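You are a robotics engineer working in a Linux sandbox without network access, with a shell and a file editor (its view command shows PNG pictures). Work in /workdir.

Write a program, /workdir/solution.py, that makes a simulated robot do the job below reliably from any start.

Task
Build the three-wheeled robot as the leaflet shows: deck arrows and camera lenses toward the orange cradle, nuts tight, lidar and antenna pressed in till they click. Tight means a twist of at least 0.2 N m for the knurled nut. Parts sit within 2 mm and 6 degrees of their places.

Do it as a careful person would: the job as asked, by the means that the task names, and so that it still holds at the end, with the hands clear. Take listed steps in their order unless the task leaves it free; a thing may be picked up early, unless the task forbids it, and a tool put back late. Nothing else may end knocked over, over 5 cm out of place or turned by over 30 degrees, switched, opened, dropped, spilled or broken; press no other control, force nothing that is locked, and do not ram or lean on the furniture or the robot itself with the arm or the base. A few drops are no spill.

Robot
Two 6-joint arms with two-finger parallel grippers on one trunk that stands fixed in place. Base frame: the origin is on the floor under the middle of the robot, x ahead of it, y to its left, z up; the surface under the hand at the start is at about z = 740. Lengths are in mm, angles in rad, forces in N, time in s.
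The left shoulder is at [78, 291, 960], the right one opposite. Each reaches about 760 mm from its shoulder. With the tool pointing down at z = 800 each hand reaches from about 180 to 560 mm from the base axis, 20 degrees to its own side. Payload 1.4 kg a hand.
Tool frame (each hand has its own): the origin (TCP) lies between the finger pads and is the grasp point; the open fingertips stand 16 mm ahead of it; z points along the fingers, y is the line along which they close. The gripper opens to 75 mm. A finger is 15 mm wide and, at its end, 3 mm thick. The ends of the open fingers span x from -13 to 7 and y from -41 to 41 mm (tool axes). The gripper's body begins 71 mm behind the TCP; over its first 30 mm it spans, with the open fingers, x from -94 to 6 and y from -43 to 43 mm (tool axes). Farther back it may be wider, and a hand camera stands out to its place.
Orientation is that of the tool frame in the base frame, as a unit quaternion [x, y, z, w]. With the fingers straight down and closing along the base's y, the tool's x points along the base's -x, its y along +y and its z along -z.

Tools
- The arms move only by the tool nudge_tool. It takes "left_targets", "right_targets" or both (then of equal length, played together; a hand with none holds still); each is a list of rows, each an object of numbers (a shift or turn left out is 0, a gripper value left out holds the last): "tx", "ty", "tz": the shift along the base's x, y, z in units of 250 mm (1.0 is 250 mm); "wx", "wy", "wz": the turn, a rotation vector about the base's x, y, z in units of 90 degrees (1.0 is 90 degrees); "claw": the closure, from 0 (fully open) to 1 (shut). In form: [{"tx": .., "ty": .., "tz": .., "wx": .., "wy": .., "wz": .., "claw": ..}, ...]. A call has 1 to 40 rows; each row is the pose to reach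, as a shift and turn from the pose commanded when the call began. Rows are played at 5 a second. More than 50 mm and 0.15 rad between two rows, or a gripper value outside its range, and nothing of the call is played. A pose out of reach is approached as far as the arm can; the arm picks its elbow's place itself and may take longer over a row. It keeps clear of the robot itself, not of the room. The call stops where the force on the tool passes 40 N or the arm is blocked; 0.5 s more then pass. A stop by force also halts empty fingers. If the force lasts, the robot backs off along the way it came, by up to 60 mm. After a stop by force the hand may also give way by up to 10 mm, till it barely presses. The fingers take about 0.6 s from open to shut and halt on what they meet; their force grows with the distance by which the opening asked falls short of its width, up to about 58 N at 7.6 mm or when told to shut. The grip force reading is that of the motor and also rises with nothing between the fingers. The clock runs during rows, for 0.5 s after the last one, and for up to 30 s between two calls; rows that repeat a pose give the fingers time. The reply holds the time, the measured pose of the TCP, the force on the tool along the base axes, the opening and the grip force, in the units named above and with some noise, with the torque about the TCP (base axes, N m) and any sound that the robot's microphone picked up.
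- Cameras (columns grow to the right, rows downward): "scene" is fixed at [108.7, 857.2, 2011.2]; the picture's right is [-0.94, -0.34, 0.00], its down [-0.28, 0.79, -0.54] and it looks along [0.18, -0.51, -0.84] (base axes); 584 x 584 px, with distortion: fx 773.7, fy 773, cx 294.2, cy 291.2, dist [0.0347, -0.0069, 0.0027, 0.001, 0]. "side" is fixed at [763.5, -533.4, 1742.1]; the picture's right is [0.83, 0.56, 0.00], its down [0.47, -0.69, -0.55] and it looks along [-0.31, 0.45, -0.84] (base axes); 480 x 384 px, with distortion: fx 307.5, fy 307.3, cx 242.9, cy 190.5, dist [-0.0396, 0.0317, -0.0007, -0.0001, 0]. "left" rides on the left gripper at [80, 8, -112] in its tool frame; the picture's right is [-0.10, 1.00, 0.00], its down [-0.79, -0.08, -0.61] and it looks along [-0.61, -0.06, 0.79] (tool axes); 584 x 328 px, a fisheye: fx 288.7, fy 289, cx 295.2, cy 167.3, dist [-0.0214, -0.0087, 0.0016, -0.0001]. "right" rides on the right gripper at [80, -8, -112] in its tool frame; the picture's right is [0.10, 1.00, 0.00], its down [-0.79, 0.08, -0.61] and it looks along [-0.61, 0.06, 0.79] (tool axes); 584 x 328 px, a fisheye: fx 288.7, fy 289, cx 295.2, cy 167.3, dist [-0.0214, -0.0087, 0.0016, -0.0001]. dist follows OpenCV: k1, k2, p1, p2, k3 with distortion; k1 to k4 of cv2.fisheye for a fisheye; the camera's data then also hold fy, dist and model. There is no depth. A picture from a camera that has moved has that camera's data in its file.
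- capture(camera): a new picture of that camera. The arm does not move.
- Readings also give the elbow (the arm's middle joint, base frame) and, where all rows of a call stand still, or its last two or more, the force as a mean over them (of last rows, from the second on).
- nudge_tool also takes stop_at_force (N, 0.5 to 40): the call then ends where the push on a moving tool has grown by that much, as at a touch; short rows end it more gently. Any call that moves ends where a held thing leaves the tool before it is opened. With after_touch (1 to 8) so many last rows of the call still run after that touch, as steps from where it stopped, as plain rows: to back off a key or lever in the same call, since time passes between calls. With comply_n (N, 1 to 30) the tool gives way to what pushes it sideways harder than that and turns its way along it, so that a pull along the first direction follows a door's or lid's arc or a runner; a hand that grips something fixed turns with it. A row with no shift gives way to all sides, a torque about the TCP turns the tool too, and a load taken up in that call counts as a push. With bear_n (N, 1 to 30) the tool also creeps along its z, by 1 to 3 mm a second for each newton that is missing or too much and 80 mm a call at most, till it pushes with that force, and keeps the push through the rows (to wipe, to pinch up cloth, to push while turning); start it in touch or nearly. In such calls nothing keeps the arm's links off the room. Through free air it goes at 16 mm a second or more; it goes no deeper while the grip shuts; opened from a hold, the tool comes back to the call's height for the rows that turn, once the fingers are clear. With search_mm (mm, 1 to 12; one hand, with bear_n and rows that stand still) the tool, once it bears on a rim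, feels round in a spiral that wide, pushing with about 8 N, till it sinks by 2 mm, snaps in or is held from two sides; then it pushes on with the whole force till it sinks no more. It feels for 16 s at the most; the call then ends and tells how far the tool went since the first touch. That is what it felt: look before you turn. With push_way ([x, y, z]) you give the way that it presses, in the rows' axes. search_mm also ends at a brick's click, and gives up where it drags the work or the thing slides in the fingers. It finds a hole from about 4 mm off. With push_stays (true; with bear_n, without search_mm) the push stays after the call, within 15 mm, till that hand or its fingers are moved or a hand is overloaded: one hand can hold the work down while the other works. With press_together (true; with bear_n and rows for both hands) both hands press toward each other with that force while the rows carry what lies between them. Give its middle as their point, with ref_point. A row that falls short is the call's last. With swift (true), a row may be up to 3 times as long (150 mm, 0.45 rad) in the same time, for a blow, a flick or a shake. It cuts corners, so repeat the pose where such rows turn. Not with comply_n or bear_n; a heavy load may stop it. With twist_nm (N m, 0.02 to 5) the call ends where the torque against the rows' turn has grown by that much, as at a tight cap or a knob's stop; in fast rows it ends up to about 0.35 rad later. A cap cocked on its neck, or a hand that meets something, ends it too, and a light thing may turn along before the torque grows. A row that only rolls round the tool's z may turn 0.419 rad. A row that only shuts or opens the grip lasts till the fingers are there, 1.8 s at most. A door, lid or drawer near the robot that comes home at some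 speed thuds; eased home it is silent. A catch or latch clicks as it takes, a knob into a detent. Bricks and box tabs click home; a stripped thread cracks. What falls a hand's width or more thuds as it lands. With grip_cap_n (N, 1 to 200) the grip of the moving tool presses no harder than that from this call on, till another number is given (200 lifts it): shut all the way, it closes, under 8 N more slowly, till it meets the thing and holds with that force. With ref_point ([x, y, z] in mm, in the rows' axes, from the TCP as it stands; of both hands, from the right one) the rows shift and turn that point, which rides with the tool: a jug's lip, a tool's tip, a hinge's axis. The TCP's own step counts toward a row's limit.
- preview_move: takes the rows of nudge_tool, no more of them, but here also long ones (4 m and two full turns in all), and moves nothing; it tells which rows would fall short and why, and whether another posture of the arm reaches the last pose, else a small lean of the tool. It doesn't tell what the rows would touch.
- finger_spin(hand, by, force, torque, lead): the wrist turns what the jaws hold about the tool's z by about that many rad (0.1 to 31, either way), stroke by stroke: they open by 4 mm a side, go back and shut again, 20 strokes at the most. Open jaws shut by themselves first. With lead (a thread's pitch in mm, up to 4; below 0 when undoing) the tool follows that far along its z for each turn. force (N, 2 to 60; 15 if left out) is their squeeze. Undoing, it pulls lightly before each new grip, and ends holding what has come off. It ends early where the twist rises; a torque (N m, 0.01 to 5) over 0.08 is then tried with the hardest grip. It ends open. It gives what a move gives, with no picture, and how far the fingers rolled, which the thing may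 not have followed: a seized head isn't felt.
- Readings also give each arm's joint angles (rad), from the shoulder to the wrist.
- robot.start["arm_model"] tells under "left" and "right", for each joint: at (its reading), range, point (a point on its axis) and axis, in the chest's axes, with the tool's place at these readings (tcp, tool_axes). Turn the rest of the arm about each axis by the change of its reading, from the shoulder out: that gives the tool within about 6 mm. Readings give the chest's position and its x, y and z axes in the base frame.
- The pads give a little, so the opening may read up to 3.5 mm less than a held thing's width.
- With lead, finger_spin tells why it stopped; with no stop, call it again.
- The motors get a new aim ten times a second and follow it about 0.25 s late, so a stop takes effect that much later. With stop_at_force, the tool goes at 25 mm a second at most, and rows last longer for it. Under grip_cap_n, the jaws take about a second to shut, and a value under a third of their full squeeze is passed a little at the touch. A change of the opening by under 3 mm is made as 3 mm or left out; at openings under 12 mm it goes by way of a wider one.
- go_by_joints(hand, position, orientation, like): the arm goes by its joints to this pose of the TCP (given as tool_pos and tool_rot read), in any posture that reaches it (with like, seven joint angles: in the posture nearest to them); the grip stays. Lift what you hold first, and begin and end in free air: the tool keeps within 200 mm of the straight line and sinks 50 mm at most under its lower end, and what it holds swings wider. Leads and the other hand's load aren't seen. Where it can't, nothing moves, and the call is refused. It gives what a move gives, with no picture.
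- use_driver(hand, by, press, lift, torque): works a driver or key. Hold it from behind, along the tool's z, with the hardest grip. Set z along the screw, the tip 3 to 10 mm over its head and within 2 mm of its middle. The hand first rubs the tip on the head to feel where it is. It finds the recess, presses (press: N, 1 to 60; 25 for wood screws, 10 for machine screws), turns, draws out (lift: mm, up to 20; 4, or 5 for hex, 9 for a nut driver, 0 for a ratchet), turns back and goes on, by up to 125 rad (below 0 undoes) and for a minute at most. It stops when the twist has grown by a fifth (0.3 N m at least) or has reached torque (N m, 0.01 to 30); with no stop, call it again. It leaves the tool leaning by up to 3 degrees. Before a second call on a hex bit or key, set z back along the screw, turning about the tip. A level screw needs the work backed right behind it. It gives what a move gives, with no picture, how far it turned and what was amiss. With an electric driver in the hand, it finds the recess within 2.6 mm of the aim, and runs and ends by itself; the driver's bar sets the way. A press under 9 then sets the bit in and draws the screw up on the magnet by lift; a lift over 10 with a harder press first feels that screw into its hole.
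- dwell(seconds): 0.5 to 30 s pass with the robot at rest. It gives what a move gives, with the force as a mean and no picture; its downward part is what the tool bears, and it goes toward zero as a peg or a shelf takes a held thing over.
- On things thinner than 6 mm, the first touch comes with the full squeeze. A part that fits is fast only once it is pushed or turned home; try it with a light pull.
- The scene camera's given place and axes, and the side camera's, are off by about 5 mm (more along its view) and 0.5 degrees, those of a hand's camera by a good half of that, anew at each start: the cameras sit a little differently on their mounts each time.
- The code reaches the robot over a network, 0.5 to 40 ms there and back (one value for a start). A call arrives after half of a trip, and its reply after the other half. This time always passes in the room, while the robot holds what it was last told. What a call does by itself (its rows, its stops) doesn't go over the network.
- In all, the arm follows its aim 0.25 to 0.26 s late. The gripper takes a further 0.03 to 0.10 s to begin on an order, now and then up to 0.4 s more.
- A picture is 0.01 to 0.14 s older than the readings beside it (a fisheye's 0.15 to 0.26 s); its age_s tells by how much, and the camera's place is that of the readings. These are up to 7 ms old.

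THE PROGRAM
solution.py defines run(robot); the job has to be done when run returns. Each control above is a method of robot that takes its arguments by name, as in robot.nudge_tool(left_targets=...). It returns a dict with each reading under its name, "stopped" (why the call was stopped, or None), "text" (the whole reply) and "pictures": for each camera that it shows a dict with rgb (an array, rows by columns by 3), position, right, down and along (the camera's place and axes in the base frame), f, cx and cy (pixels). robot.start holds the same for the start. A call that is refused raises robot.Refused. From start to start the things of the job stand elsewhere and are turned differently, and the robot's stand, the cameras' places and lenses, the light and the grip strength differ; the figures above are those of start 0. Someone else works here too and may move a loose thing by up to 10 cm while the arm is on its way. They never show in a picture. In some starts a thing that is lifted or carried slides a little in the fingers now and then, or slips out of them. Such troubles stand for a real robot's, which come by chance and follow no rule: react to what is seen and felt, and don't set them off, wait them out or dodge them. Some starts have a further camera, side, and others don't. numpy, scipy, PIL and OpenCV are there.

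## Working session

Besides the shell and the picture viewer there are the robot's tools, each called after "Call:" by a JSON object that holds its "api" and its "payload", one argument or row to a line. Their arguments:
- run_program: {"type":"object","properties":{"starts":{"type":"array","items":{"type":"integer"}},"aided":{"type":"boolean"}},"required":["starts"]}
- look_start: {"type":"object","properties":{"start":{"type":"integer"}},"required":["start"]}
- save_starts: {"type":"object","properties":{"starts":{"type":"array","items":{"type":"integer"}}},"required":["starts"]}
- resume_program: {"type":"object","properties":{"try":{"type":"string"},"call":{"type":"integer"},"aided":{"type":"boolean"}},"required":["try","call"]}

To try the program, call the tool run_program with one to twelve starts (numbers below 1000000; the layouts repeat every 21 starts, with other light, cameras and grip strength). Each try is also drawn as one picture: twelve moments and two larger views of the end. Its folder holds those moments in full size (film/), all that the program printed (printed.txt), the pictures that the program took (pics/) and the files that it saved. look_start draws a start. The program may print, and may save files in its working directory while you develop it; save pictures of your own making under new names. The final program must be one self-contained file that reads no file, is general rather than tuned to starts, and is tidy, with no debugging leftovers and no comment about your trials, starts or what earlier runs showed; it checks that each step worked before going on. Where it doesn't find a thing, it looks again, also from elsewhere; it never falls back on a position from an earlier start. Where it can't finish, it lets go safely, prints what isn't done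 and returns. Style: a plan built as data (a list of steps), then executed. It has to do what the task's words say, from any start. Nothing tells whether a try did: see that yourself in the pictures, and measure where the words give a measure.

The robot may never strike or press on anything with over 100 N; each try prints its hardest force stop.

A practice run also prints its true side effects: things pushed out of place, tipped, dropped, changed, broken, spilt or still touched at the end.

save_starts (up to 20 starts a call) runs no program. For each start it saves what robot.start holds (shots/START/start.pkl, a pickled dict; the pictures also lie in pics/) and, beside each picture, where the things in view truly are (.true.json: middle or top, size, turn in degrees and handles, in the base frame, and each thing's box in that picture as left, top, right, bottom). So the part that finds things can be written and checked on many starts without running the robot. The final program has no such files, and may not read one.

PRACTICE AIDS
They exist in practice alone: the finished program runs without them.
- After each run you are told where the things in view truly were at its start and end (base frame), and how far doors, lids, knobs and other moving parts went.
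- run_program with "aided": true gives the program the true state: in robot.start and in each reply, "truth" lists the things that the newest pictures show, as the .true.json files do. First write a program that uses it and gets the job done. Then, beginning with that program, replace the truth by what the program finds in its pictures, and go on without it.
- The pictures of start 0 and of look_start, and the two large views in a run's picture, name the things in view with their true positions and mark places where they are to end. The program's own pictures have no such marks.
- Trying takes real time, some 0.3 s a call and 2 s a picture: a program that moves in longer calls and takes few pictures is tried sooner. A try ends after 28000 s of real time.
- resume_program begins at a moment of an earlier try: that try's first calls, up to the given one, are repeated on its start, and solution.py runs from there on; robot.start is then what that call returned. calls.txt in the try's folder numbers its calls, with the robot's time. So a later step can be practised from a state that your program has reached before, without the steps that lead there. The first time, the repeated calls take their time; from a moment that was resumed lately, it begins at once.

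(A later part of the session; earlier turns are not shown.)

```bash
cd /workdir; cat src/i_grasps.py src/k_plan.py src/g_space.py
```

```text
# ---------------------------------------------------------------- grasps and moves

HOVER, DETOUR, GRAZE = 45.0, 2.5, -2.0
ACROSS = turn("z", np.pi / 2)
PAD = np.array([(4.9, 13.3), (-3.6, 13.3), (-22, -8), (4.9, -8)])
LOW_BALLS = np.array([(82, 0, -115, 18), (5, 0, 14.5, 1.5), (-3, 0, 14.5, 1.5), (-85, 0, -66, 14), (-44, 0, -165, 35)])
PRESSES = (ROUND[:, None, None] @ turn("y", np.pi - radians([0, 20, 35, 48, 55, 60, 64]))[:, None]
           @ turn("z", radians([-45, -25, 0, 25, 45])) @ shift(-5, 0, -15)).reshape(-1, 4, 4)

# Pairs of faces that the pads can take: the frame between them, whose y is the line of closing, then their
# distance and their half sizes along x and z. A cylinder is touched along a line, so one half size is 0.
HANDLES = {
    "drive": [(np.eye(4), 35.1, 13.5, 14.4),
              *((shift(29.2) @ turn("x", radians(roll)), 51.2, 9.5, 0) for roll in range(-36, 37, 9))],
    "short": [(np.eye(4), 14, 0, 15)],
    "long": [(np.eye(4), 14, 0, 25)],
    "lower": [(shift(-8.1, 0, 10) @ ACROSS, 42.4, 39, 6), (shift(52.1, 0, 7.5) @ ACROSS, 40.4, 31, 3.5),
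              (shift(52.1, 0, 7.5), 62.4, 20, 3.5), *((shift(-8.1, y, 10), 2.3, 12, 6) for y in (-38.1, 38.1))],
    "upper": [*((shift(z=10.5) @ way, 37, 0, 6.5) for way in ROUND[:12]), (shift(57.9, 0, 7.5) @ ACROSS, 30.3, 36, 3.5)],
    "nut": [(shift(z=11.65), 26.2, 0, 5.3)],
    "battery": [(shift(z=15) @ ACROSS, 35.3, 35.5, 15), (shift(z=15), 71, 17.6, 15)],
    "computer": [(shift(z=8.35) @ ACROSS, 33, 27.6, 8.35), (shift(z=8.35), 55.2, 16.5, 8.35)],
    "stereo": [(shift(z=14) @ ACROSS, 22.6, 14, 14), (shift(z=14), 64.6, 11.3, 14)],
    "lidar": [(shift(z=32.8), 46.2, 0, 10.5)],
    "antenna": [(shift(z=48), 8.3, 0, 20)],
}


class Grasps:
    """The tool poses, in a part's frame, at which the pads hold it firmly and nothing else of the hand touches it."""

    def __init__(self, kind):
        shape, found, pad = SHAPES[kind], [], ConvexHull(PAD).equations
        leans = turn("y", np.pi + radians(np.arange(-135, 136, 7.5)))
        for frame, width, half_x, half_z in HANDLES[kind]:
            face = np.array([(x, 0, z) for x in np.arange(-half_x, half_x + 0.1, 1.5) for z in np.arange(-half_z, half_z + 0.1, 0.5)])
            heights = np.linspace(-half_z, half_z, 2 * int(half_z / 6) + 3) if half_z else [0]
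            anchors = [(0, 0, z) for z in heights] + [(x, 0, half_z / 2) for x in (5 - half_x, half_x - 5) if half_x > 15]
            depths = shift(z=[-4.5, -8, -11.5] if half_x * half_z == 0 else [-7.5, -11])[:, None, None, None]
            tools = (pose(at=anchors)[:, None, None] @ leans[:, None] @ HALF_TURNS @ depths).reshape(-1, 4, 4)
            points = carry(inverse(tools), face)[..., ::2]
            touch = (points @ pad[:, :2].T + pad[:, 2] < 0).all(-1)[..., None]
            count = touch.sum(1) + 1e-6
            middle = (points * touch).sum(1) / count
            extent = np.sqrt(((points - middle[:, None]) ** 2 * touch).sum((1, 2)) / count[:, 0])
            tools = frame @ tools
            balls = placed(tools, hand_balls("left", width + 5))
            gap = (shape.distance(balls[..., :3].reshape(-1, 3)).reshape(len(tools), -1) - balls[..., 3]).min(1)
            lever = norm(tools[:, :3, 3] + 7 * tools[:, :3, 2] - shape.middle, axis=1)
            cost = ((3.5 / np.maximum(extent, 0.1)) ** 2 + (lever / 40) ** 2 + (max(width - 55, 0) / 9) ** 2
                    + 2 * (width < 6) + 2 * abs(frame[2, 1]) + 0.7 * (half_z == 0))
            found += [(tools[k], width, cost[k]) for k in np.flatnonzero((extent > 1.9) & (gap > 0.5))]
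        tools, widths, costs = (np.array(column) for column in zip(*found))
        signs = ((KINDS[kind].turns[:, None] @ tools) * np.sqrt(np.arange(2, 18)).reshape(4, 4)).sum((2, 3)).min(0)
        unlike = np.unique(signs.round(5), return_index=True)[1]
        self.tools, self.widths, self.costs = tools[unlike], widths[unlike], costs[unlike]


@dataclass
class Move:
    """One pick and one put of a part: at its seat if final, else on the bench."""
    arm: Arm
    grasp: np.ndarray
    width: float
    target: np.ndarray
    final: bool
    cost: float


class Planner:
    """Chooses hand and grasp for taking a part to its seat, or to a spot on the bench from which that is easier."""

    def __init__(self, rig):
        self.rig, self.sight, self.grasps = rig, rig.sight, {kind: Grasps(kind) for kind in HANDLES}

    def costs(self, body, frames, grasps, widths, rise=HOVER, careful=True, stretch=8):
        """For each arm, part frame and grasp, how awkward it is to come down on the part from that far above."""
        tools = frames[:, None] @ grasps
        low = (tools[..., 2, :] @ np.c_[LOW_BALLS[:, :3], np.ones(len(LOW_BALLS))].T - LOW_BALLS[:, 3]).min(-1)
        index = np.nonzero((low > BENCH + GRAZE) & (tools[..., 2, 2] < 0.05) & (abs(tools[..., 2, 1]) < 0.7))
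        costs = np.full((2, *tools.shape[:2]), np.inf)
        for arm, cost in zip(self.rig.arms.values(), costs):
            ends = arm.joints_for(shift(z=[0, rise])[:, None] @ tools[index])
            cost[index] = arm.strain(ends).mean(0) + 0.8 * (1 + tools[index][:, 2, 2]) + 2 * tools[index][:, 2, 1] ** 2
            cost[index] += stretch * np.maximum(1.05 - np.nan_to_num(ends[..., 2]).min(0), 0) ** 2
            if careful:
                space, gaps = Space(arm, skip=[body]), np.where(np.isfinite(cost), FAR, GRAZE)
                for height, width in itertools.product(rise * np.linspace(0, 1, 3 + int(rise / 40)) ** 1.5, set(widths)):
                    open_ = np.argwhere((gaps > GRAZE) & (widths == width))
                    for first in range(0, len(open_), 1000):
                        chunk = tuple(open_[first:first + 1000].T)
                        found = space.clearance(arm.joints_for(backed(tools[chunk], height)), min(width + 7, OPEN), loaded=False)
                        gaps[chunk] = np.minimum(gaps[chunk], np.nan_to_num(found, nan=GRAZE))
                cost += np.where(gaps > GRAZE, np.maximum(6 - gaps, 0) ** 2 / 14 + 8 * np.maximum(1 - gaps, 0), np.inf)
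        return costs

    def spots(self, body):
        """Part frames at free places, indexed by place and heading, then by turns that don't matter; and their costs."""
        sight, shape, known = self.sight, body.shape, KINDS[body.kind]
        places = np.mgrid[215:620:13, -600:600:13, BENCH:BENCH + 1].reshape(3, -1).T + np.r_[sight.random.uniform(0, 13, 2), 0]
        if body.kind in ("lower", "upper"):
            places[:80] = carry(sight.station, DECK_RACKS.repeat(40, 0) + sight.random.uniform(-1, 1, (80, 3)) * (28, 24, 0))
        reach = norm((shape.edge_points - shape.middle)[:, :2], axis=1).max()
        disc = np.mgrid[-96:97:12, -96:97:12, 9:10].reshape(3, -1).T
        disc = np.vstack([disc[norm(disc[:, :2], axis=1) < reach], *carry(ROUND, [(reach, 0, 9), (reach, 0, 60)])])
        balls = placed(pose(at=places), np.c_[disc, np.zeros(len(disc))])
        room = Space(self.rig.arms["left"], skip=[body]).gaps(balls, floor=1).min(1)
        room[:80] *= 2 if body.kind in ("lower", "upper") else 1
        room[~sight.on_bench(places, reach + 25)] = 0
        far = np.array([norm((places - arm_base(hand))[:, :2], axis=1) for hand in HANDS])
        chosen, free = [], room > 6.5
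        for distance in [far.max(0), *far] * 6:
            if free.any():
                chosen.append(np.where(free, abs(distance - 400) / 10 - np.minimum(room, 25), np.inf).argmin())
                free &= norm(places - places[chosen[-1]], axis=1) > 30 + 3 * len(chosen)
        stance = known.stances[0] @ shift(*-shape.middle)
        stance = shift(z=-carry(stance, shape.corners)[:, 2].min()) @ stance
        headings = UPRIGHT if len(known.turns) >= len(ROUND) else ROUND[:len(ROUND) // len(known.turns)]
        frames = pose(at=places[chosen])[:, None, None] @ headings[:, None] @ stance @ known.turns
        return frames.reshape(-1, len(known.turns), 4, 4), np.repeat(np.maximum(25 - room[chosen], 0) / 15, len(headings))

    def plan(self, body, seats, seat_costs, rise, whim):
        """The first move of the cheapest way to any of these seat frames; None if the part cannot be taken where it is.

        The costs of the picks are blurred by the whim, so that a further try is not the same as the last.
        """
        grasps, turns = self.grasps[body.kind], KINDS[body.kind].turns
        picks = self.costs(body, self.sight.where(body) @ turns, grasps.tools, grasps.widths)
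        picks += whim * self.sight.random.random(picks.shape) + whim * self.sight.random.random((2, 1, 1))
        puts = self.costs(body, seats, grasps.tools, grasps.widths, rise, stretch=50) + seat_costs[:, None]
        ranks = [(costs.min((0, 1)) + grasps.costs) for costs in (picks, puts)]
        if not np.isfinite(ranks[0]).any():
            return None
        chosen = np.unique([np.argsort(rank)[:150] for rank in (*ranks, (picks.min(1) + puts.min(1)).min(0) + grasps.costs)])
        picks, puts, effort = picks[..., chosen], puts[..., chosen], grasps.costs[chosen]
        tools, widths = grasps.tools[chosen], grasps.widths[chosen]
        taken, seated = picks.min(1) + effort, puts.min(1)
        onward = seated
        if (taken + seated).min() >= ranks[0].min() + ranks[1].min() + DETOUR:
            spots, spot_costs = self.spots(body)
            rests = self.costs(body, spots.reshape(-1, 4, 4), tools, widths, careful=False).reshape(2, *spots.shape[:2], len(chosen))
            checked = set()
            while len(spots):
                onward, rest = seated, rests.min(2)
                for _ in range(2):
                    values = (rest + (onward + effort)[:, None]).min((0, 2)) + spot_costs + DETOUR
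                    detours = rest + values[:, None]
                    onward = np.minimum(seated, detours.min(1))
                side, grasp = np.unravel_index((taken + onward).argmin(), taken.shape)
                spot = detours[side, :, grasp].argmin()
                if spot in checked or seated[side, grasp] <= onward[side, grasp]:
                    break
                checked.add(spot)
                rests[:, spot] = self.costs(body, spots[spot], tools, widths)
        total = taken + onward
        note("plan", body.kind, "direct", (taken + seated).min(), "best", total.min(), "pick", ranks[0].min(), "seat", ranks[1].min())  #dbg
        if not np.isfinite(total).any():
            raise Trouble(f"no grasp takes the {body.name} to its place")
        side, grasp = np.unravel_index(total.argmin(), total.shape)
        final = seated[side, grasp] <= onward[side, grasp]
        target = seats[puts[side, :, grasp].argmin()] if final else spots[spot, rests[side, spot, :, grasp].argmin()]
        spun = turns[picks[side, :, grasp].argmin()]
        return Move(self.rig.arms[HANDS[side]], spun @ tools[grasp], widths[grasp], target @ inverse(spun), final, total.min())

    def stroke(self, body, seat):
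        """The arm, its first tool pose from the part's foot and the angle for a long and easy clockwise turn of the part."""
        grasps, turns = self.grasps[body.kind], np.concatenate([ROUND[::-1]] * 2)
        costs = self.costs(body, pose(at=seat[:3, 3]) @ ROUND[::-1], grasps.tools, grasps.widths + 5, 8, stretch=0)
        costs = np.tile(costs, (1, 2, 1)) + grasps.costs
        best = np.inf, None, None
        for count in range(3, 16):
            spans = sliding_window_view(costs, count, 1)
            effort = (spans.mean(-1) + 6) / (count - 1)
            side, first, grasp = np.unravel_index(effort.argmin(), effort.shape)
            if effort.min() < best[0]:
                best = effort.min(), self.rig.arms[HANDS[side]], turns[first] @ grasps.tools[grasp], (count - 1) * radians(15)
        if best[1] is None:
            raise Trouble(f"no hand can turn the {body.name}")
        return best[1:]

    def haul(self, body):
        """The arm, the pose of its shut fingers on the part's top, and the shift that drags the part to where it can be gripped."""
        frame, grasps, space = self.sight.where(body), self.grasps[body.kind], Space(self.rig.arms["left"], skip=[body])
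        skin, middle = carry(frame, body.shape.skin), carry(frame, body.shape.middle)
        top = np.r_[middle[:2], skin[norm((skin - middle)[:, :2], axis=1) < 12, 2].max()]
        ways = carry(ROUND, [(length, 0, 0) for length in (50, 80, 110)]).reshape(-1, 3)
        swept = skin[:150] + (ways[:, None] * np.linspace(0.2, 1, 9)[:, None])[:, :, None]
        room = space.gaps(np.concatenate([swept, np.zeros(swept.shape[:-1] + (1,))], -1), floor=1).min(2)
        ends = (pose(at=ways)[:, None] @ frame @ KINDS[body.kind].turns).reshape(-1, 4, 4)
        picks = (self.costs(body, ends, grasps.tools, grasps.widths, careful=False) + grasps.costs).min((0, 2))
        costs = picks.reshape(len(ways), -1).min(1) + norm(ways, axis=1) / 50 - np.minimum(room.min(1), 8) / 2 - room[:, -1] / 15
        costs[(room.min(1) < 0) | ~self.sight.on_bench(top + ways, 50)] = np.inf
        for way in ways[np.argsort(costs)[:min(np.isfinite(costs).sum(), 8)]]:
            effort = self.costs(body, pose(at=np.array([top, top + way])), PRESSES, np.zeros(len(PRESSES))).sum(1)
            side, press = np.unravel_index(effort.argmin(), effort.shape)
            if np.isfinite(effort[side, press]):
                return self.rig.arms[HANDS[side]], pose(at=top) @ PRESSES[press], way
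        return None

    def spot_for(self, arm):
        """Where the arm can set down what it holds."""
        body = arm.load
        spots, spot_costs = self.spots(body)
        frames, grasp = spots.reshape(-1, 4, 4), inverse(self.sight.belief.values[body])
        for careful in (True, False):
            costs = self.costs(body, frames, grasp[None], np.array([arm.opening]), careful=careful)[HANDS.index(arm.hand), :, 0]
            if np.isfinite(costs).any():
                return frames[(costs + spot_costs.repeat(spots.shape[1])).argmin()]
        raise Trouble(f"there is no place to set the {body.name} down")
# ---------------------------------------------------------------- the job

PLAN = [
    *(Step("drive", "chassis", third @ shift(78, 0, 45), 11.4) for third in THIRDS),
    *(Step("short", "chassis", third @ shift(-STUD_OUT, 0, 45), 101, (0, 12, 24, 36)) for third in THIRDS),
    Step("lower", "chassis", shift(z=60), 71, (0, 10, 20)),
    Step("computer", "lower", shift(52.1, 0, 4), 7, finish="centre"),
    Step("battery", "lower", shift(-8.1, 0, 4), 12, finish="centre"),
    *(Step("long", "chassis", third @ shift(-STUD_OUT, 0, 89), 67, (0, 12, 24, 36)) for third in THIRDS),
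    Step("upper", "chassis", shift(z=114), 17),
    *(Step("nut", "chassis", third @ shift(-STUD_OUT, 0, 118), 13, (6.7,), "screw") for third in THIRDS),
    Step("antenna", "upper", shift(-30.2, 52, 12.6), 8, (2,), "press", 3),
    Step("lidar", "upper", shift(z=8.7), 8.3, (2,), "push", 3),
    Step("stereo", "upper", shift(57.9, 0, 4), 7, finish="centre"),
]


def run(robot):
    hands, todo = Hands(Eyes(Rig(robot))), list(PLAN)
    try:
        hands.eyes.calibrate()
        hands.eyes.survey()
        checkpoint(hands.eyes, "surveyed")  #dbg
        while todo:
            note("=== STEP", len(PLAN) - len(todo), todo[0].kind)  #dbg
            hands.place(todo[0])
            todo.pop(0)
            checkpoint(hands.eyes)  #dbg
    except (Trouble, robot.Refused) as trouble:
        print(f"Giving up: {trouble}.")
        with suppress(Trouble, robot.Refused):
            hands.recover(todo[0])
    for arm in hands.rig.arms.values():
        with suppress(Trouble, robot.Refused):
            park(arm)
    print("Not fitted: " + ", ".join(KINDS[step.kind].name for step in todo) if todo else "The robot is built.")
# ---------------------------------------------------------------- room to move

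FAR = 45.0
PARKED = {hand: np.array([-0.45 * SIDE[hand], -0.15, 1.75, 1.2, 0, 0]) for hand in HANDS}


class Space:
    """What one arm must keep clear of: the bench, the bodies that it does not hold, and further balls."""

    def __init__(self, arm, skip=(), balls=np.zeros((0, 4))):
        self.arm, self.balls, self.things = arm, balls, []
        for body in arm.sight.bodies:
            if body.hand != arm.hand and body not in skip:
                frame = arm.sight.where(body)
                corners = carry(frame, body.shape.corners)
                self.things.append((body.shape, inverse(frame), corners.min(0) - FAR, corners.max(0) + FAR))

    @classmethod
    def beside(cls, arm, postures=None, skip=()):
        """The space that the other arm leaves, where it is and where it is going to be."""
        other = arm.rig.other(arm)
        balls = other.balls(np.array([other.joints, *([] if postures is None else postures)]), loaded=False)
        coarse = np.concatenate([balls[:, :-11:9], balls[:, -11:]], 1)
        return cls(arm, skip, coarse.reshape(-1, 4) + (0, 0, 0, 14 if postures is None else 32))

    def gaps(self, balls, floor=None):
        """How far each ball is from everything, up to FAR."""
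        flat = balls.reshape(-1, 4).astype(np.float32)
        middles, radii = flat[:, :3], flat[:, 3]
        gaps = np.minimum(middles[:, 2] - radii - (floor or self.arm.rig.floor), FAR)
        lows, highs = (middles - radii[:, None]).T.copy(), (middles + radii[:, None]).T.copy()
        lowest, highest = lows.min(1), highs.max(1)

        def within(low, high):
            if (lowest > high).any() or (highest < low).any():
                return []
            return np.flatnonzero(((highs > low[:, None]) & (lows < high[:, None])).all(0))

        for shape, back, low, high in self.things:
            near = within(low, high)
            if len(near):
                gaps[near] = np.minimum(gaps[near], shape.distance(carry(back, middles[near])) - radii[near])
        if len(self.balls):
            reach = self.balls[:, 3:] + FAR
            near = within((self.balls[:, :3] - reach).min(0), (self.balls[:, :3] + reach).max(0))
            if len(near):
                apart = (cdist(middles[near], self.balls[:, :3]) - self.balls[:, 3]).min(1)
                gaps[near] = np.minimum(gaps[near], apart - radii[near])
        return gaps.reshape(balls.shape[:-1])

    def clearance(self, postures, opening=None, loaded=True):
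        """The least gap at each posture. The robot guards its trunk by the aims that it is given, so these keep off it too."""
        arm = self.arm
        gaps = self.gaps(arm.balls(postures, opening, loaded)).min(-1)
        aimed = tool_at(arm.hand, postures + arm.reading - arm.joints)
        near = aimed[:, 0, 3] < 350
        if near.any():
            balls = placed(aimed[near], hand_balls(arm.hand, arm.opening if opening is None else opening)[::-3])
            trunk = SHAPES["trunk"].distance(balls[..., :3].reshape(-1, 3)).reshape(len(balls), -1) - balls[..., 3]
            gaps[near] = np.minimum(gaps[near], trunk.min(1) - 12)
        return gaps

    def route(self, goal, opening=None, wanted=22):
        """Joint angles from here to the goal, straight or by way of higher postures."""
        arm, random = self.arm, self.arm.sight.random
        start = arm.joints
        ends = self.clearance(np.array([start, goal]), opening)

        def raised(joints, height):
            higher = arm.joints_for(shift(z=height) @ arm.tool_at(joints))
            return higher if np.isfinite(arm.strain(higher)) else joints - (0, height / 450, 0, 0, 0, 0)

        def drawn_in(joints, share):
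            return joints + share * (np.r_[joints[0], PARKED[arm.hand][1:4], joints[4:]] - joints)

        ways = [[], *([raised(start, a), raised(goal, b)] for a, b in
                      ((50, 50), (100, 50), (50, 100), (100, 100), (160, 100), (100, 160), (160, 160), (220, 220)))]
        ways += [[raised(start, height), drawn_in(start, share), drawn_in(goal, share), raised(goal, height)]
                 for share in (0.6, 1) for height in (50, 120)]
        ways += [[start + (aside, -0.1, 0, 0, 0, 0), drawn_in(start, 0.7) + (aside, 0, 0, 0, 0, 0), raised(goal, 100)] for aside in (-0.25, 0.25)]
        ways += [[raised(start, random.uniform(0, 120)), drawn_in((start + goal) / 2, random.random()) + random.normal(0, 0.3, 6),
                  raised(goal, random.uniform(0, 120))] for _ in range(25)]
        best, best_lack = None, np.inf
        for way in ways:
            if way and not np.isfinite(arm.strain(np.array(way))[1:-1]).all():
                continue
            corners = np.array([start, *way, goal])
            counts = (abs(np.diff(corners, axis=0)) @ (550, 550, 400, 250, 170, 110) / 25).astype(int) + 1
            path = np.vstack([np.linspace(a, b, n + 1)[1:] for a, b, n in zip(corners, corners[1:], counts)])
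            places = arm.tool_at(np.vstack([start, path]))[:, :3, 3]
            run = np.cumsum(norm(np.diff(places, axis=0), axis=1))
            needed = np.minimum(wanted, np.minimum(ends[0] + 0.25 * run, ends[1] + 0.25 * (run[-1] - run)) - 2)
            lack = (needed - self.clearance(path, opening)).max()
            if lack < best_lack:
                best, best_lack = corners[1:], lack
            if lack <= 0:
                break
        if best_lack > 0.45 * wanted:
            raise Trouble(f"the {arm.hand} arm finds no way")
        return best

    def viewpoint(self, target, near, far, slope, unlike=(), roll=None, wanted=24):
        """A posture whose camera sees the target from about this slope, and from another side than these directions."""
        arm, count = self.arm, 4000
        low, high = np.array([(-25, -25, -45, -100, 19, -16), (25, 62, 45, 100, 29, 16)])
        heading, tilt, side, rolled, up, across = radians(arm.sight.random.uniform(low, high, (count, 6))).T
        heading += np.arctan2(*(target - arm_base(arm.hand))[1::-1])
        tools = turn("z", heading) @ turn("y", np.pi - tilt) @ turn("x", side) @ turn("z", rolled)
        ways = (tools @ turn("y", -up) @ turn("x", across))[:, :3, 2]
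        distance = arm.sight.random.uniform(near, far, count)
        tools[:, :3, 3] = target - ways * distance[:, None] - tools[:, :3, :3] @ (80, -8 * SIDE[arm.hand], -112)
        postures = arm.joints_for(tools)
        cost = (arm.strain(postures) + distance / 120 + 0.2 * norm(postures - arm.joints, axis=1)
                + ((np.arcsin(-ways[:, 2]) - radians(slope)) / 0.35) ** 2)
        cost += sum(3 * (ways @ other) ** 2 for other in unlike) + (0 if roll is None else 4 * (postures[:, 5] - roll) ** 2)
        order, best, least = np.argsort(cost)[:np.isfinite(cost).sum()], None, np.inf
        for first in range(0, min(len(order), 1200), 60):
            chunk = order[first:first + 60]
            if cost[chunk[0]] > least:
                break
            lines = target - ways[chunk, None] * np.linspace(45, distance[chunk], 14).T[..., None]
            hidden = self.gaps(np.concatenate([lines, np.full(lines.shape[:2] + (1,), 6)], -1), BENCH).min(1) < 0
            total = np.where(self.clearance(postures[chunk]) > wanted, cost[chunk] + 4 * hidden, np.inf)
            if total.min() < least:
                best, least = chunk[total.argmin()], total.min()
        if best is None:
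            raise Trouble(f"the {arm.hand} hand finds no place to look from")
        return postures[best]


def park(arm):
    arm.reset()
    if abs(arm.joints - PARKED[arm.hand]).max() > 0.1:
        arm.follow(Space.beside(arm).route(PARKED[arm.hand]))


def travel(arm, goal, opening=None):
    """Takes the arm to this posture; the other one makes way if need be."""
    if not np.isfinite(goal).all():
        raise Trouble(f"the {arm.hand} arm does not reach that far")
    arm.reset()
    other, path, widest = arm.rig.other(arm), None, max(arm.opening, opening or 0)
    if Space.beside(other, goal[None]).clearance(other.joints[None])[0] > 20:
        with suppress(Trouble):
            path = Space.beside(arm).route(goal, widest)
    if path is None:
        park(other)
        path = Space.beside(arm).route(goal, widest)
    arm.follow(path, opening=opening)
```

```bash
cd /workdir; cat src/h_eyes.py; cat src/c_parts.py; cat dev/m_x5.py dev/m_full.py dev/m_main.py dev/tail.py dev/build.py
```

```text
# ---------------------------------------------------------------- looking

KIT = {"lower": 1, "upper": 1, "battery": 1, "computer": 1, "drive": 3, "long": 3, "nut": 3,
       "lidar": 1, "stereo": 1, "antenna": 1, "short": 3}
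SWEEP = [(-120, 170), (-130, 440), (70, 470), (230, 420), (190, 150)]


class Eyes:
    """Takes the cameras where they are needed, and keeps the list of bodies true to what they show."""

    def __init__(self, rig):
        self.rig, self.sight, self.album, self.chassis, self.faced, self.hints = rig, rig.sight, [], None, [], {}

    def parts(self, kind):
        return [body for body in self.sight.bodies if body.kind == kind]

    def missing(self):
        return [kind for kind, count in KIT.items() for _ in range(count - len(self.parts(kind)))]

    def keep(self, count):
        """Drops all but the last pictures."""
        while len(self.album) > count:
            self.sight.forget(self.album.pop(0))

    def shoot(self, camera):
        """A new picture, by which the camera's place is corrected from what is built so far."""
        picture = self.rig.capture(camera)
        self.album.append(picture)
        self.keep(30)
        for body in self.sight.bodies:
            if body is self.chassis or body.seated and body.kind in ("lower", "upper"):
                self.sight.fit(picture, body)
        return picture

    def jostle(self, distance, degrees):
        """Allows for what is built having shifted and turned in the jig, in which it has some play."""
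        built = [self.chassis, *(body for body in self.sight.bodies if body.seated)]
        self.sight.nudge(built, np.zeros(3), spread(distance, distance, 0.02, 0.02, 0.02, degrees))

    def look(self, arm, target, near, far, slope, space=None, **wishes):
        travel(arm, (space or Space(arm)).viewpoint(np.array(target, float), near, far, slope, **wishes))
        return self.shoot(arm.hand)

    def nearest_arm(self, point):
        return min(self.rig.arms.values(), key=lambda arm: norm(arm_base(arm.hand) - point) + 1000 * bool(arm.load))

    def calibrate(self):
        """Finds the chassis, and learns from it how the arms and cameras truly stand."""
        sight = self.sight
        for heading in (1.05, 1.25, 0.85, 1.1):
            pictures = []
            for arm in self.rig.arms.values():
                travel(arm, PARKED[arm.hand] + (SIDE[arm.hand] * heading, 0, 0, 0, 0, 0))
                pictures.append(self.shoot(arm.hand))
            for picture in pictures:
                for finger in sight.fingers[picture.camera][:2]:
                    sight.fit(picture, finger)
            found = [found for picture in pictures for found in Search(sight, [picture]).candidates("station")[:1]]
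            for frame, _, _ in sorted(found, key=lambda found: -found[2]):
                before = sight.belief.copy()
                chassis = sight.add("station", shift(*frame[:3, 3]) @ STATION, spread(35, 35, 0.01, 0.01, 0.01, 8))
                if all(sight.fit(picture, chassis, 0.6) for picture in pictures):
                    self.chassis = chassis
                    break
                sight.forget(chassis)
                sight.belief = before
            if self.chassis:
                break
        else:
            raise Trouble("the chassis is not to be seen")
        sight.station = sight.where(self.chassis) @ STATION
        for arm in self.rig.arms.values():
            for roll, slope in ((-70, 60), (0, 75), (70, 45)):
                picture = self.look(arm, carry(sight.where(self.chassis), (0, 0, 40)), 270, 340, slope, roll=radians(roll))
                for finger in sight.fingers[arm.hand][:2]:
                    sight.fit(picture, finger)
        sight.station = sight.where(self.chassis) @ STATION
        self.chassis.kind, self.chassis.shape = "chassis", SHAPES["chassis"]
        for kind, frame in (("jig", sight.where(self.chassis)), ("racks", sight.station)):
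            sight.tie(sight.add(kind, frame, np.eye(6)), self.chassis, frame, spread(0.3, 0.3, 0.1, 0.01, 0.01, 0.05))
        Search(sight, self.album).find("leaflet")

    def sweep(self):
        """Pictures of the whole bench."""
        for arm in self.rig.arms.values():
            for x, y in SWEEP:
                target = carry(self.sight.station, (x, -SIDE[arm.hand] * y, 0)) + self.sight.random.normal(size=3) * (20, 20, 0)
                with suppress(Trouble):
                    self.look(arm, target, 300, 460, 60)
            travel(arm, PARKED[arm.hand])
        for camera in self.rig.fixed_cameras:
            self.shoot(camera)

    def search(self):
        """Looks in the pictures at hand for whatever is not known; tells whether all is known then."""
        search = Search(self.sight, self.album, self.hints)
        for kind in ["leaflet"] * (not self.parts("leaflet")) + self.missing():
            body = search.find(kind)
            note("found", kind, body and self.sight.where(body)[:3, 3])  #dbg
        return not self.missing()

    def survey(self):
        for _ in range(2):
            self.sweep()
            if self.search():
                break
        self.rig.floor = BENCH
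        self.keep(0)

    def check(self, picture, *wanted):
        """Fits the loose parts that are near in the picture, and looks for those that are gone; tells whether none was."""
        sight, gone = self.sight, []
        for body in sorted(sight.bodies, key=lambda body: -body.shape.radius):
            if body.kind in KIT and not body.seated and not body.hand:
                gain, area = sight.presence(picture, body)
                if body in wanted or area > 300:
                    if gain < -0.8 or sight.fit(picture, body, 0.4) == 0 and (gain < 0.3 or body in wanted):
                        gone.append(body)
            elif body in wanted:
                sight.fit(picture, body, 0.4)
        if gone:
            self.relocate(gone)
        return not gone

    def relocate(self, bodies):
        """Looks for these parts anew: first round where they were, then all over the bench."""
        places = [self.sight.where(body)[:3, 3] for body in bodies]
        note("relocate", [body.kind for body in bodies], places)  #dbg
        for body in bodies:
            self.sight.forget(body)
        self.keep(1)
        self.rig.floor = BENCH + 60
        for place in places[:3]:
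            ways = []
            for slope in (70, 45):
                picture = self.look(self.nearest_arm(place), (*place[:2], BENCH + 20), 300, 420, slope, unlike=ways)
                ways.append(self.sight.where(picture)[:3, 2])
        if self.search():
            self.rig.floor = BENCH
        else:
            self.survey()

    def face(self, body):
        """Tells the stereo camera's front from its back by the lighter strip under its lenses."""
        sight, evidence, ways = self.sight, 0, []
        patches = np.array([[(11.45, y, z) for y in np.linspace(-half, half, 9) for z in heights]
                            for half, heights in ((25, (3.5, 5.5, 7.5)), (12, (15, 18, 21)))])
        for _ in range(4):
            frame = sight.where(body)
            picture = self.look(self.nearest_arm(frame[:3, 3]), carry(frame, body.shape.middle), 200, 340, 40,
                                unlike=[frame[:3, 1]] * 3 + ways)
            if not self.check(picture, body):
                return
            camera = inverse(sight.where(body)) @ sight.where(picture)
            side = np.sign(camera[0, 3])
            points = carry(inverse(camera), patches * (side, 1, 1))
            pixels, depth = picture.pixels(points), norm(points, axis=2)
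            seen = picture.shows(pixels) & (sight.cast(picture, unit(points).reshape(-1, 3))[0].reshape(depth.shape) > depth - 2)
            if seen.mean(1).min() > 0.4:
                strip, panel = (np.median(row[mask]) for row, mask in zip(sample(picture.tones, pixels)[..., 0], seen))
                evidence += side * np.clip(np.log(strip / panel) / 0.2 - 1, -1, 1) * abs(unit(camera[:3, 3])[0])
                note("face", side, np.log(strip / panel), evidence, camera[:3, 3])  #dbg
            if abs(evidence) > 0.45:
                break
            ways = [sight.where(picture)[:3, 2]]
        if evidence < 0:
            sight.belief.values[body] = sight.belief.values[body] @ HALF_TURNS[1]
        self.faced.append(body)
# ---------------------------------------------------------------- the kit, the station and the hand

STUD_OUT, STUD_TOP = 66.0, 131.0
THIRDS = turn("z", np.arange(3) * 2 * np.pi / 3)
STATION = turn("z", np.pi)
LYING = turn("y", np.pi / 2)
BENCH_AREA = np.array([(-235, -620), (465, 615)])
DECK_RACKS = np.array([(45, 235, 12), (45, -235, 12)])


def hexagon(far, near):
    half = (near - far / 2) / np.sin(np.pi / 3)
    return np.vstack(carry(THIRDS, [(far, -half, 0), (far, half, 0)]))[:, :2]


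def cradle(material):
    return [box(xs, (side * inner, side * 22.2), (29.9, 41.3), material) for side in (-1, 1)
            for xs, inner in (((59.9, 96.2), 18.7), ((59.9, 63.3), 14.1), ((92.7, 96.2), 14.1))]


def rim(middle, half_x, half_y, top, material):
    """A rectangular frame on a deck, given by its inner half sizes."""
    wall = 2.25
    x0, x1, y = middle - half_x, middle + half_x, half_y + wall
    return [box(xs, ys, (3.5, top), material) for xs, ys in (
        ((x0 - wall, x0), (-y, y)), ((x1, x1 + wall), (-y, y)),
        ((x0 - wall, x1 + wall), (half_y, y)), ((x0 - wall, x1 + wall), (-y, -half_y)))]


def deck(material, arrows):
    solids = [cylinder(86.05, 0, 3.5, material, sides=72),
              *threefold([cylinder(3.25, 1, 3.55, "hole", (-STUD_OUT, 0), sides=12)])]
    for x, y in arrows:
        solids += [prism([(x, y - 13.2), (x, y + 13.2), (x + 15.6, y)], 1, 3.6, "orange"),
                   box((x - 10.3, x), (y - 4.8, y + 4.8), (1, 3.6), "orange")]
    return solids


def spacer(half, material):
    return [cylinder(7, -half, half, material), cylinder(3.05, -half - 0.05, half + 0.05, "hole", sides=12)]


# Sections of a finger: z, x from, x to, gap to the pad's plane, thickness at the front and at the back.
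FINGER = np.array([(14.3, -4.6, 6.6, 0, 2.7, 2), (-12.4, -28.9, 6.6, 0.35, 7.5, 3), (-40, -60, 7.1, 2.1, 18.4, 7)])


def finger(side):
    sections = [[(front, side * gap, z), (front, side * thick, z), (back, side * gap, z), (back, side * thin, z)]
                for z, back, front, gap, thick, thin in FINGER]
    return [(np.array(a + b), "gripper") for a, b in zip(sections, sections[1:])]


def racks():
    """The racks on the bench, from the middle of the jig, in which the chassis' orange cradle points along -x."""
    solids = [box((-158, -121), (165, 385), (0, 16), "fixture"), box((-188, -163), (-406, -135), (0, 6), "fixture"),
              box((-20, 110), (-408, -372), (0, 14.5), "fixture"), box((-25, 115), (-418, -360), (0, 4), "fixture")]
    solids += [box((-5, 95), (y - 5, y + 5), (0, 12), "fixture") for y in (-280, -190, 190, 280)]
    solids += [cylinder(2.5, 6, 20, "steel", (-175, -155 - 46 * k), sides=8) for k in range(6)]
    return solids


CHASSIS = [prism(hexagon(96.7, 80), 25.9, 29.9, "plate"), *cradle("orange"), *threefold(cradle("black"))[6:],
           *threefold([cylinder(2.85, 29.9, 130.6, "steel", (-STUD_OUT, 0), sides=16)])]
JIG = [prism(hexagon(92.7, 75.8), 0, 25.9, "wood"),
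       *threefold([box((-89.8, -81), (-14.75, 14.75), (26.4, 33.4), "dark"), box((-89.8, -75.8), (-14.75, 14.75), (0, 26.4), "wood")])]
SOLIDS = {
    "station": CHASSIS + JIG,
    "chassis": CHASSIS,
    "jig": JIG,
    "racks": racks(),
    "trunk": [box((-80, 167), (-433, 433), (798, 861), "unknown"), box((-80, 110), (-300, 300), (0, 798), "unknown"),
              cylinder(32, 861, 1900, "unknown", (-48, 0), sides=8),
              *(cylinder(46, 861, 985, "unknown", arm_base(hand)[:2], sides=8) for hand in HANDS)],
    "leaflet": [box((0, 192), (-210, 210), (0, 3), "paper"),
                *moved(turn("y", radians(29.5)), [box((0, 3), (-210, 210), (1, 303), "paper")]),
                (np.array([(x, y, z) for x, z in ((6, 3), (190, 3), (125, 210)) for y in (-140, 140)], float), "unknown")],
    "drive": [box((-13.55, 13.55), (-17.55, 17.55), (-14.45, 14.45), "alloy"),
              *moved(LYING, [cylinder(11.9, -43.7, -13.55, "steel"), cylinder(11.9, -51.5, -43.7, "black"),
                             cylinder(25.6, 19, 39.5, "rubber"), cylinder(19, 19, 40, "blue")])],
    "short": spacer(15, "ink"),
    "long": spacer(25, "red"),
    "lower": [*deck("teal", [(-12.8, -62.2), (-12.8, 62.2)]), *rim(-8.1, 18.95, 36.95, 16, "rim"),
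              *rim(52.1, 17.95, 28.95, 11, "rim")],
    "upper": [*deck("white", [(-27.5, -50.1)]), *rim(57.9, 12.9, 33.9, 11, "black"),
              cylinder(18.5, 3.5, 17, "black", sides=32), cylinder(10.1, 3.5, 17.05, "hole"),
              cylinder(7.5, 3.5, 12.6, "brass", (-30.2, 52)), cylinder(3.6, 3.5, 12.65, "hole", (-30.2, 52), sides=12)],
    "nut": [cylinder(13.1, 6.3, 17, "brass"), cylinder(5.9, 0, 6.3, "brass"), cylinder(2.8, -0.05, 17.05, "hole", sides=12)],
    "battery": [box((-17.65, 17.65), (-35.5, 35.5), (0, 30), "yellow"), box((-12, 12), (-25, 25), (1, 30.1), "label")],
    "computer": [box((-16.5, 16.5), (-27.6, 27.6), (0, 16.7), "purple"), box((-12.9, 12.9), (-22.5, 22.5), (16.7, 22), "fins")],
    "stereo": [box((-11.3, 11.3), (-32.3, 32.3), (0, 27.95), "case"), box((-11.25, 11.25), (-32.25, 32.25), (1, 28), "fixture"),
               box((0, 11.4), (-30, 30), (10.9, 25.5), "black")],
    "lidar": [cylinder(9.1, 0, 8.3, "black"), cylinder(24.65, 8.3, 22.3, "dark", sides=32),
              cylinder(23.1, 22.3, 43.35, "black", sides=32), cylinder(23.05, 23, 43.4, "dark", sides=32)],
    "antenna": [cylinder(3.2, -8, 0, "brass", sides=12), cylinder(6.2, 0, 24.4, "black", sides=16),
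                cylinder(4.6, 24.4, 78, "black", top_radius=3.6, sides=16)],
    "finger+": finger(1),
    "finger-": finger(-1),
    "palm": [box((-98, 10), (-66, 66), (-75, -38), "unknown"), cylinder(33, -260, -75, "unknown", (-44, 0), sides=8),
             box((-20, 68), (-12, 12), (-122, -106), "unknown")],
}
SHAPES = {kind: Shape(solids) for kind, solids in SOLIDS.items()}

UPRIGHT = np.eye(4)[None]
TUMBLES = np.concatenate([turn("x", radians([90, 180, 270])), turn("y", radians([90, 270]))])
ROUND = turn("z", np.arange(24) * np.pi / 12)
HALF_TURNS = turn("z", np.array([0, np.pi]))
ROUND_BOTH_WAYS = np.concatenate([ROUND, ROUND @ turn("x", np.pi)])


@dataclass
class Kind:
    """What the bodies of one shape have in common."""
    name: str
    stances: np.ndarray
    turns: np.ndarray
    tilts: float = radians(2)
    raised: float = 1.0
    swing: float = np.pi


KINDS = {
    "station": Kind("chassis in its jig", STATION[None], UPRIGHT, radians(0.01), 0, 0.6),
    "leaflet": Kind("leaflet", UPRIGHT, UPRIGHT, radians(0.01), 0, 0.6),
    "lower": Kind("lower deck", UPRIGHT, UPRIGHT, radians(6)),
    "upper": Kind("upper deck", UPRIGHT, UPRIGHT, radians(6)),
    "battery": Kind("battery", UPRIGHT, HALF_TURNS),
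    "computer": Kind("computer", UPRIGHT, HALF_TURNS),
    "drive": Kind("drive unit", turn("y", radians([-11.3, 0])), UPRIGHT, radians(12)),
    "lidar": Kind("lidar", UPRIGHT, ROUND),
    "antenna": Kind("antenna", np.array([np.eye(4), turn("y", radians(91))]), ROUND),
    "long": Kind("long spacer", np.array([np.eye(4), LYING]), ROUND_BOTH_WAYS, radians(6)),
    "nut": Kind("nut", UPRIGHT, ROUND),
    "stereo": Kind("stereo camera", UPRIGHT, UPRIGHT),
    "short": Kind("short spacer", np.array([np.eye(4), LYING]), ROUND_BOTH_WAYS, radians(6)),
}


def finger_balls():
    """Balls (x, y, z, radius) that fill the finger on the side of +y, its pad at y = 0."""
    balls = []
    for z in (14.5, 11, 7, 3, -2, -8, -15, -23, -32, -42, -52):
        back = np.interp(-z, (-16, 12.4, 40, 52), (-5, -29, -60, -96))
        radius = np.interp(-z, (-16, 12.4, 40, 52), (1.5, 3.7, 9.2, 12))
        count = int((7 - back - 2 * radius) / max(4, 1.5 * radius)) + 2
        balls += [(x, radius, z, radius) for x in np.linspace(back + radius, 7 - radius, count)]
    return np.array(balls)


FINGER_BALLS = finger_balls()
PALM_BALLS = np.array([(x, y, -66, 12) for x in np.linspace(-85, -2, 6) for y in np.linspace(-32, 32, 5)]
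                      + [(x, y, -88, 14) for x in np.linspace(-80, -8, 4) for y in (-29, 0, 29)]
                      + [(-44, 0, z, 31) for z in (-110, -135, -165)] + [(x, 0, -114, 7) for x in range(0, 70, 12)])


def hand_balls(hand, opening):
    """Balls that fill a hand, in its tool frame. They swell away from the tips, where the hand's place is less sure."""
    one = FINGER_BALLS + (0, opening / 2, 0, 0)
    balls = np.vstack([one, one * (1, -1, 1, 1), PALM_BALLS, (82, -8 * SIDE[hand], -115, 16)])
    balls[:, 3] += 0.025 * np.maximum(np.hypot(balls[:, 0], balls[:, 2]) - 30, 0)
    return balls


def link_balls(hand, joints):
    """Balls along the wrist and the arm, in the base frame."""
    frames = arm_frames(hand, joints)
    along = [(3, [(-64, 0, 72, 40), (0, 0, 30, 38), (0, 0, 0, 42)]),
             (2, [(0, 0, 0, 50), (-55, 0, 45, 52), *((-60, 0, z, 44) for z in (100, 150, 200))]),
             (1, [(0, 0, 264 * u, 48) for u in (0.55, 0.78)])]
    return np.concatenate([placed(frames[link], np.array(balls, float)) for link, balls in along], -2)


def placed(frame, balls):
    middles = carry(frame, balls[:, :3])
    return np.concatenate([middles, np.broadcast_to(balls[:, 3:], middles.shape[:-1] + (1,))], -1)


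exec(open("/workdir/dev/m_main.py").read())
STEPS = (); MAX_MISHAPS = 1; TIME_CAP = 900
def dev_main(robot):
    if RESUME: eyes = resume(*RESUME)
    else:
        eyes = Eyes(Rig(robot)); eyes.calibrate(); eyes.survey(); checkpoint(eyes, "surveyed")
    hands = Hands(eyes)
    for k in (7, 8, 18):
        step = PLAN[k]
        for _ in range(3):
            body = eyes.parts(step.kind)[0]
            if hands.planner.plan(body, *hands.seat_frames(Step(step.kind, "chassis", shift(z=64), 7)), 20, 0): break
            note("=== DRAG", step.kind, eyes.sight.where(body)[:3, 3])
            hands.drag(body); note("now at", eyes.sight.where(eyes.parts(step.kind)[0])[:3].round(2).tolist())
    for k in STEPS:
        note("=== STEP", k); hands.place(PLAN[k]); checkpoint(eyes)
def dev_main(robot): _final_run(robot)
RESUME = None; FIRST = 0; LAST = 19
def resume(run, n):
    import glob
    _TAPE.base = n
    eyes = thaw(open(glob.glob(f"/workdir/runs/{run}*/state_{n}.bin")[0], "rb").read())
    for k, v in dict(clicks=0, still=False).items(): eyes.rig.__dict__.setdefault(k, v)
    for h, arm in eyes.rig.arms.items(): arm.__dict__.setdefault('friction', Friction(h)); arm.__dict__.setdefault('stopped', False)
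    eyes.__dict__.setdefault('faced', [])
    if not eyes.parts("jig"):
        S = eyes.sight; f = S.where(eyes.chassis); S.tie(S.add("jig", f, np.eye(6)), eyes.chassis, f, spread(0.3, 0.3, 0.1, 0.01, 0.01, 0.05))
    return eyes
def dev_main(robot):
    if RESUME: eyes = resume(*RESUME)
    else:
        eyes = Eyes(Rig(robot))
        eyes.calibrate(); eyes.survey(); checkpoint(eyes, "surveyed")
    hands = Hands(eyes)
    for k, step in list(enumerate(PLAN))[FIRST:LAST]:
        note("=== STEP", k, step.kind)
        hands.place(step); checkpoint(eyes, f"done {k}")


# ======================================================================== dev tail
import pickle, time, traceback, io, base64, zlib, os
np.set_printoptions(precision=2, suppress=True, linewidth=220)
_T0 = time.time(); _NOTES = []; _TAPE = None
def _fmt(a):
    if isinstance(a, (float, np.floating)): return f"{a:.2f}"
    if isinstance(a, (list, tuple)): return "(" + " ".join(_fmt(b) for b in a) + ")"
    return str(a)
def note(*a):
    _NOTES.append(f"[{len(_TAPE.log) - 1 + _TAPE.base if _TAPE else 0} {time.time() - _T0:.0f}s] " + " ".join(_fmt(b) for b in a))
    if ECHO: print(_NOTES[-1])
ECHO = False; TIME_CAP = 5400; MAX_MISHAPS = 4
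class Tape:
    def __init__(s, robot):
        s._r = robot; s.start = robot.start; s.Refused = robot.Refused; s.base = 0
        s.log = [("start", {}, s.slim(robot.start), 0)]; s.spent = 0
    def slim(s, r):
        r = dict(r)
        if "pictures" in r:
            r["pictures"] = {c: {**p, "rgb": cv2.imencode(".png", np.asarray(p["rgb"]))[1].tobytes()} for c, p in r["pictures"].items()}
        return r
    def __getattr__(s, name):
        def call(**kw):
            t = time.time()
            if t - _T0 > TIME_CAP: raise SystemExit("time cap")
            try: r = getattr(s._r, name)(**kw)
            except s.Refused as e:
                s.log.append((name, kw, {"refused": str(e)}, time.time() - t)); note("REFUSED", name, e); raise
            s.log.append((name, kw, s.slim(r), time.time() - t)); s.spent += time.time() - t
            return r
        return call
class _P(pickle.Pickler):
    def persistent_id(s, o):
        if isinstance(o, type) and globals().get(o.__name__) is o and o.__module__ == Trouble.__module__: return ("g", o.__name__)
        if isinstance(o, Shape):
            for k, v in SHAPES.items():
                if v is o: return ("s", k)
        if isinstance(o, Tape): return ("r", 0)
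class _U(pickle.Unpickler):
    def persistent_load(s, i): return globals()[i[1]] if i[0] == "g" else SHAPES[i[1]] if i[0] == "s" else _TAPE
def freeze(o):
    f = io.BytesIO(); _P(f).dump(o); return zlib.compress(f.getvalue(), 1)
def thaw(b): return _U(io.BytesIO(zlib.decompress(b))).load()
def checkpoint(o, name=""):
    if SAVE:
        n = len(_TAPE.log) - 1 + _TAPE.base
        open(f"state_{n}.bin", "wb").write(freeze(o)); note("checkpoint", name)
SAVE = True
_final_run = globals().get("run")
def run(robot):
    global _TAPE
    _TAPE = Tape(robot)
    try: dev_main(_TAPE)
    except BaseException:
        note(traceback.format_exc()); print(traceback.format_exc()[-300:])
    finally:
        pickle.dump(_TAPE.log, open("tape.pkl", "wb")); open("notes.txt", "w").write("\n".join(_NOTES) + "\n")
        print(f"calls {len(_TAPE.log) - 1} pics {sum(e[0] == 'capture' for e in _TAPE.log)} real {time.time() - _T0:.0f}s in calls {_TAPE.spent:.0f}s")
#!/usr/bin/env python
"""build.py            -> final solution.py (no #dbg lines)
build.py MAIN.py [k=v] -> dev solution.py with tail and dev_main from MAIN.py"""
import sys,glob,re
src="\n\n".join(open(f).read().strip("\n")+"\n" for f in sorted(glob.glob('/workdir/src/*.py')))
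if len(sys.argv)<2:
    src="".join(l for l in src.splitlines(True) if not l.rstrip().endswith('#dbg'))
else:
    src+=open('/workdir/dev/tail.py').read()+"\n"+open(sys.argv[1]).read()+"\n"+"".join(a+"\n" for a in sys.argv[2:])
compile(src,'solution.py','exec')
open('/workdir/solution.py','w').write(src); print('built',src.count("\n"),'lines')
```

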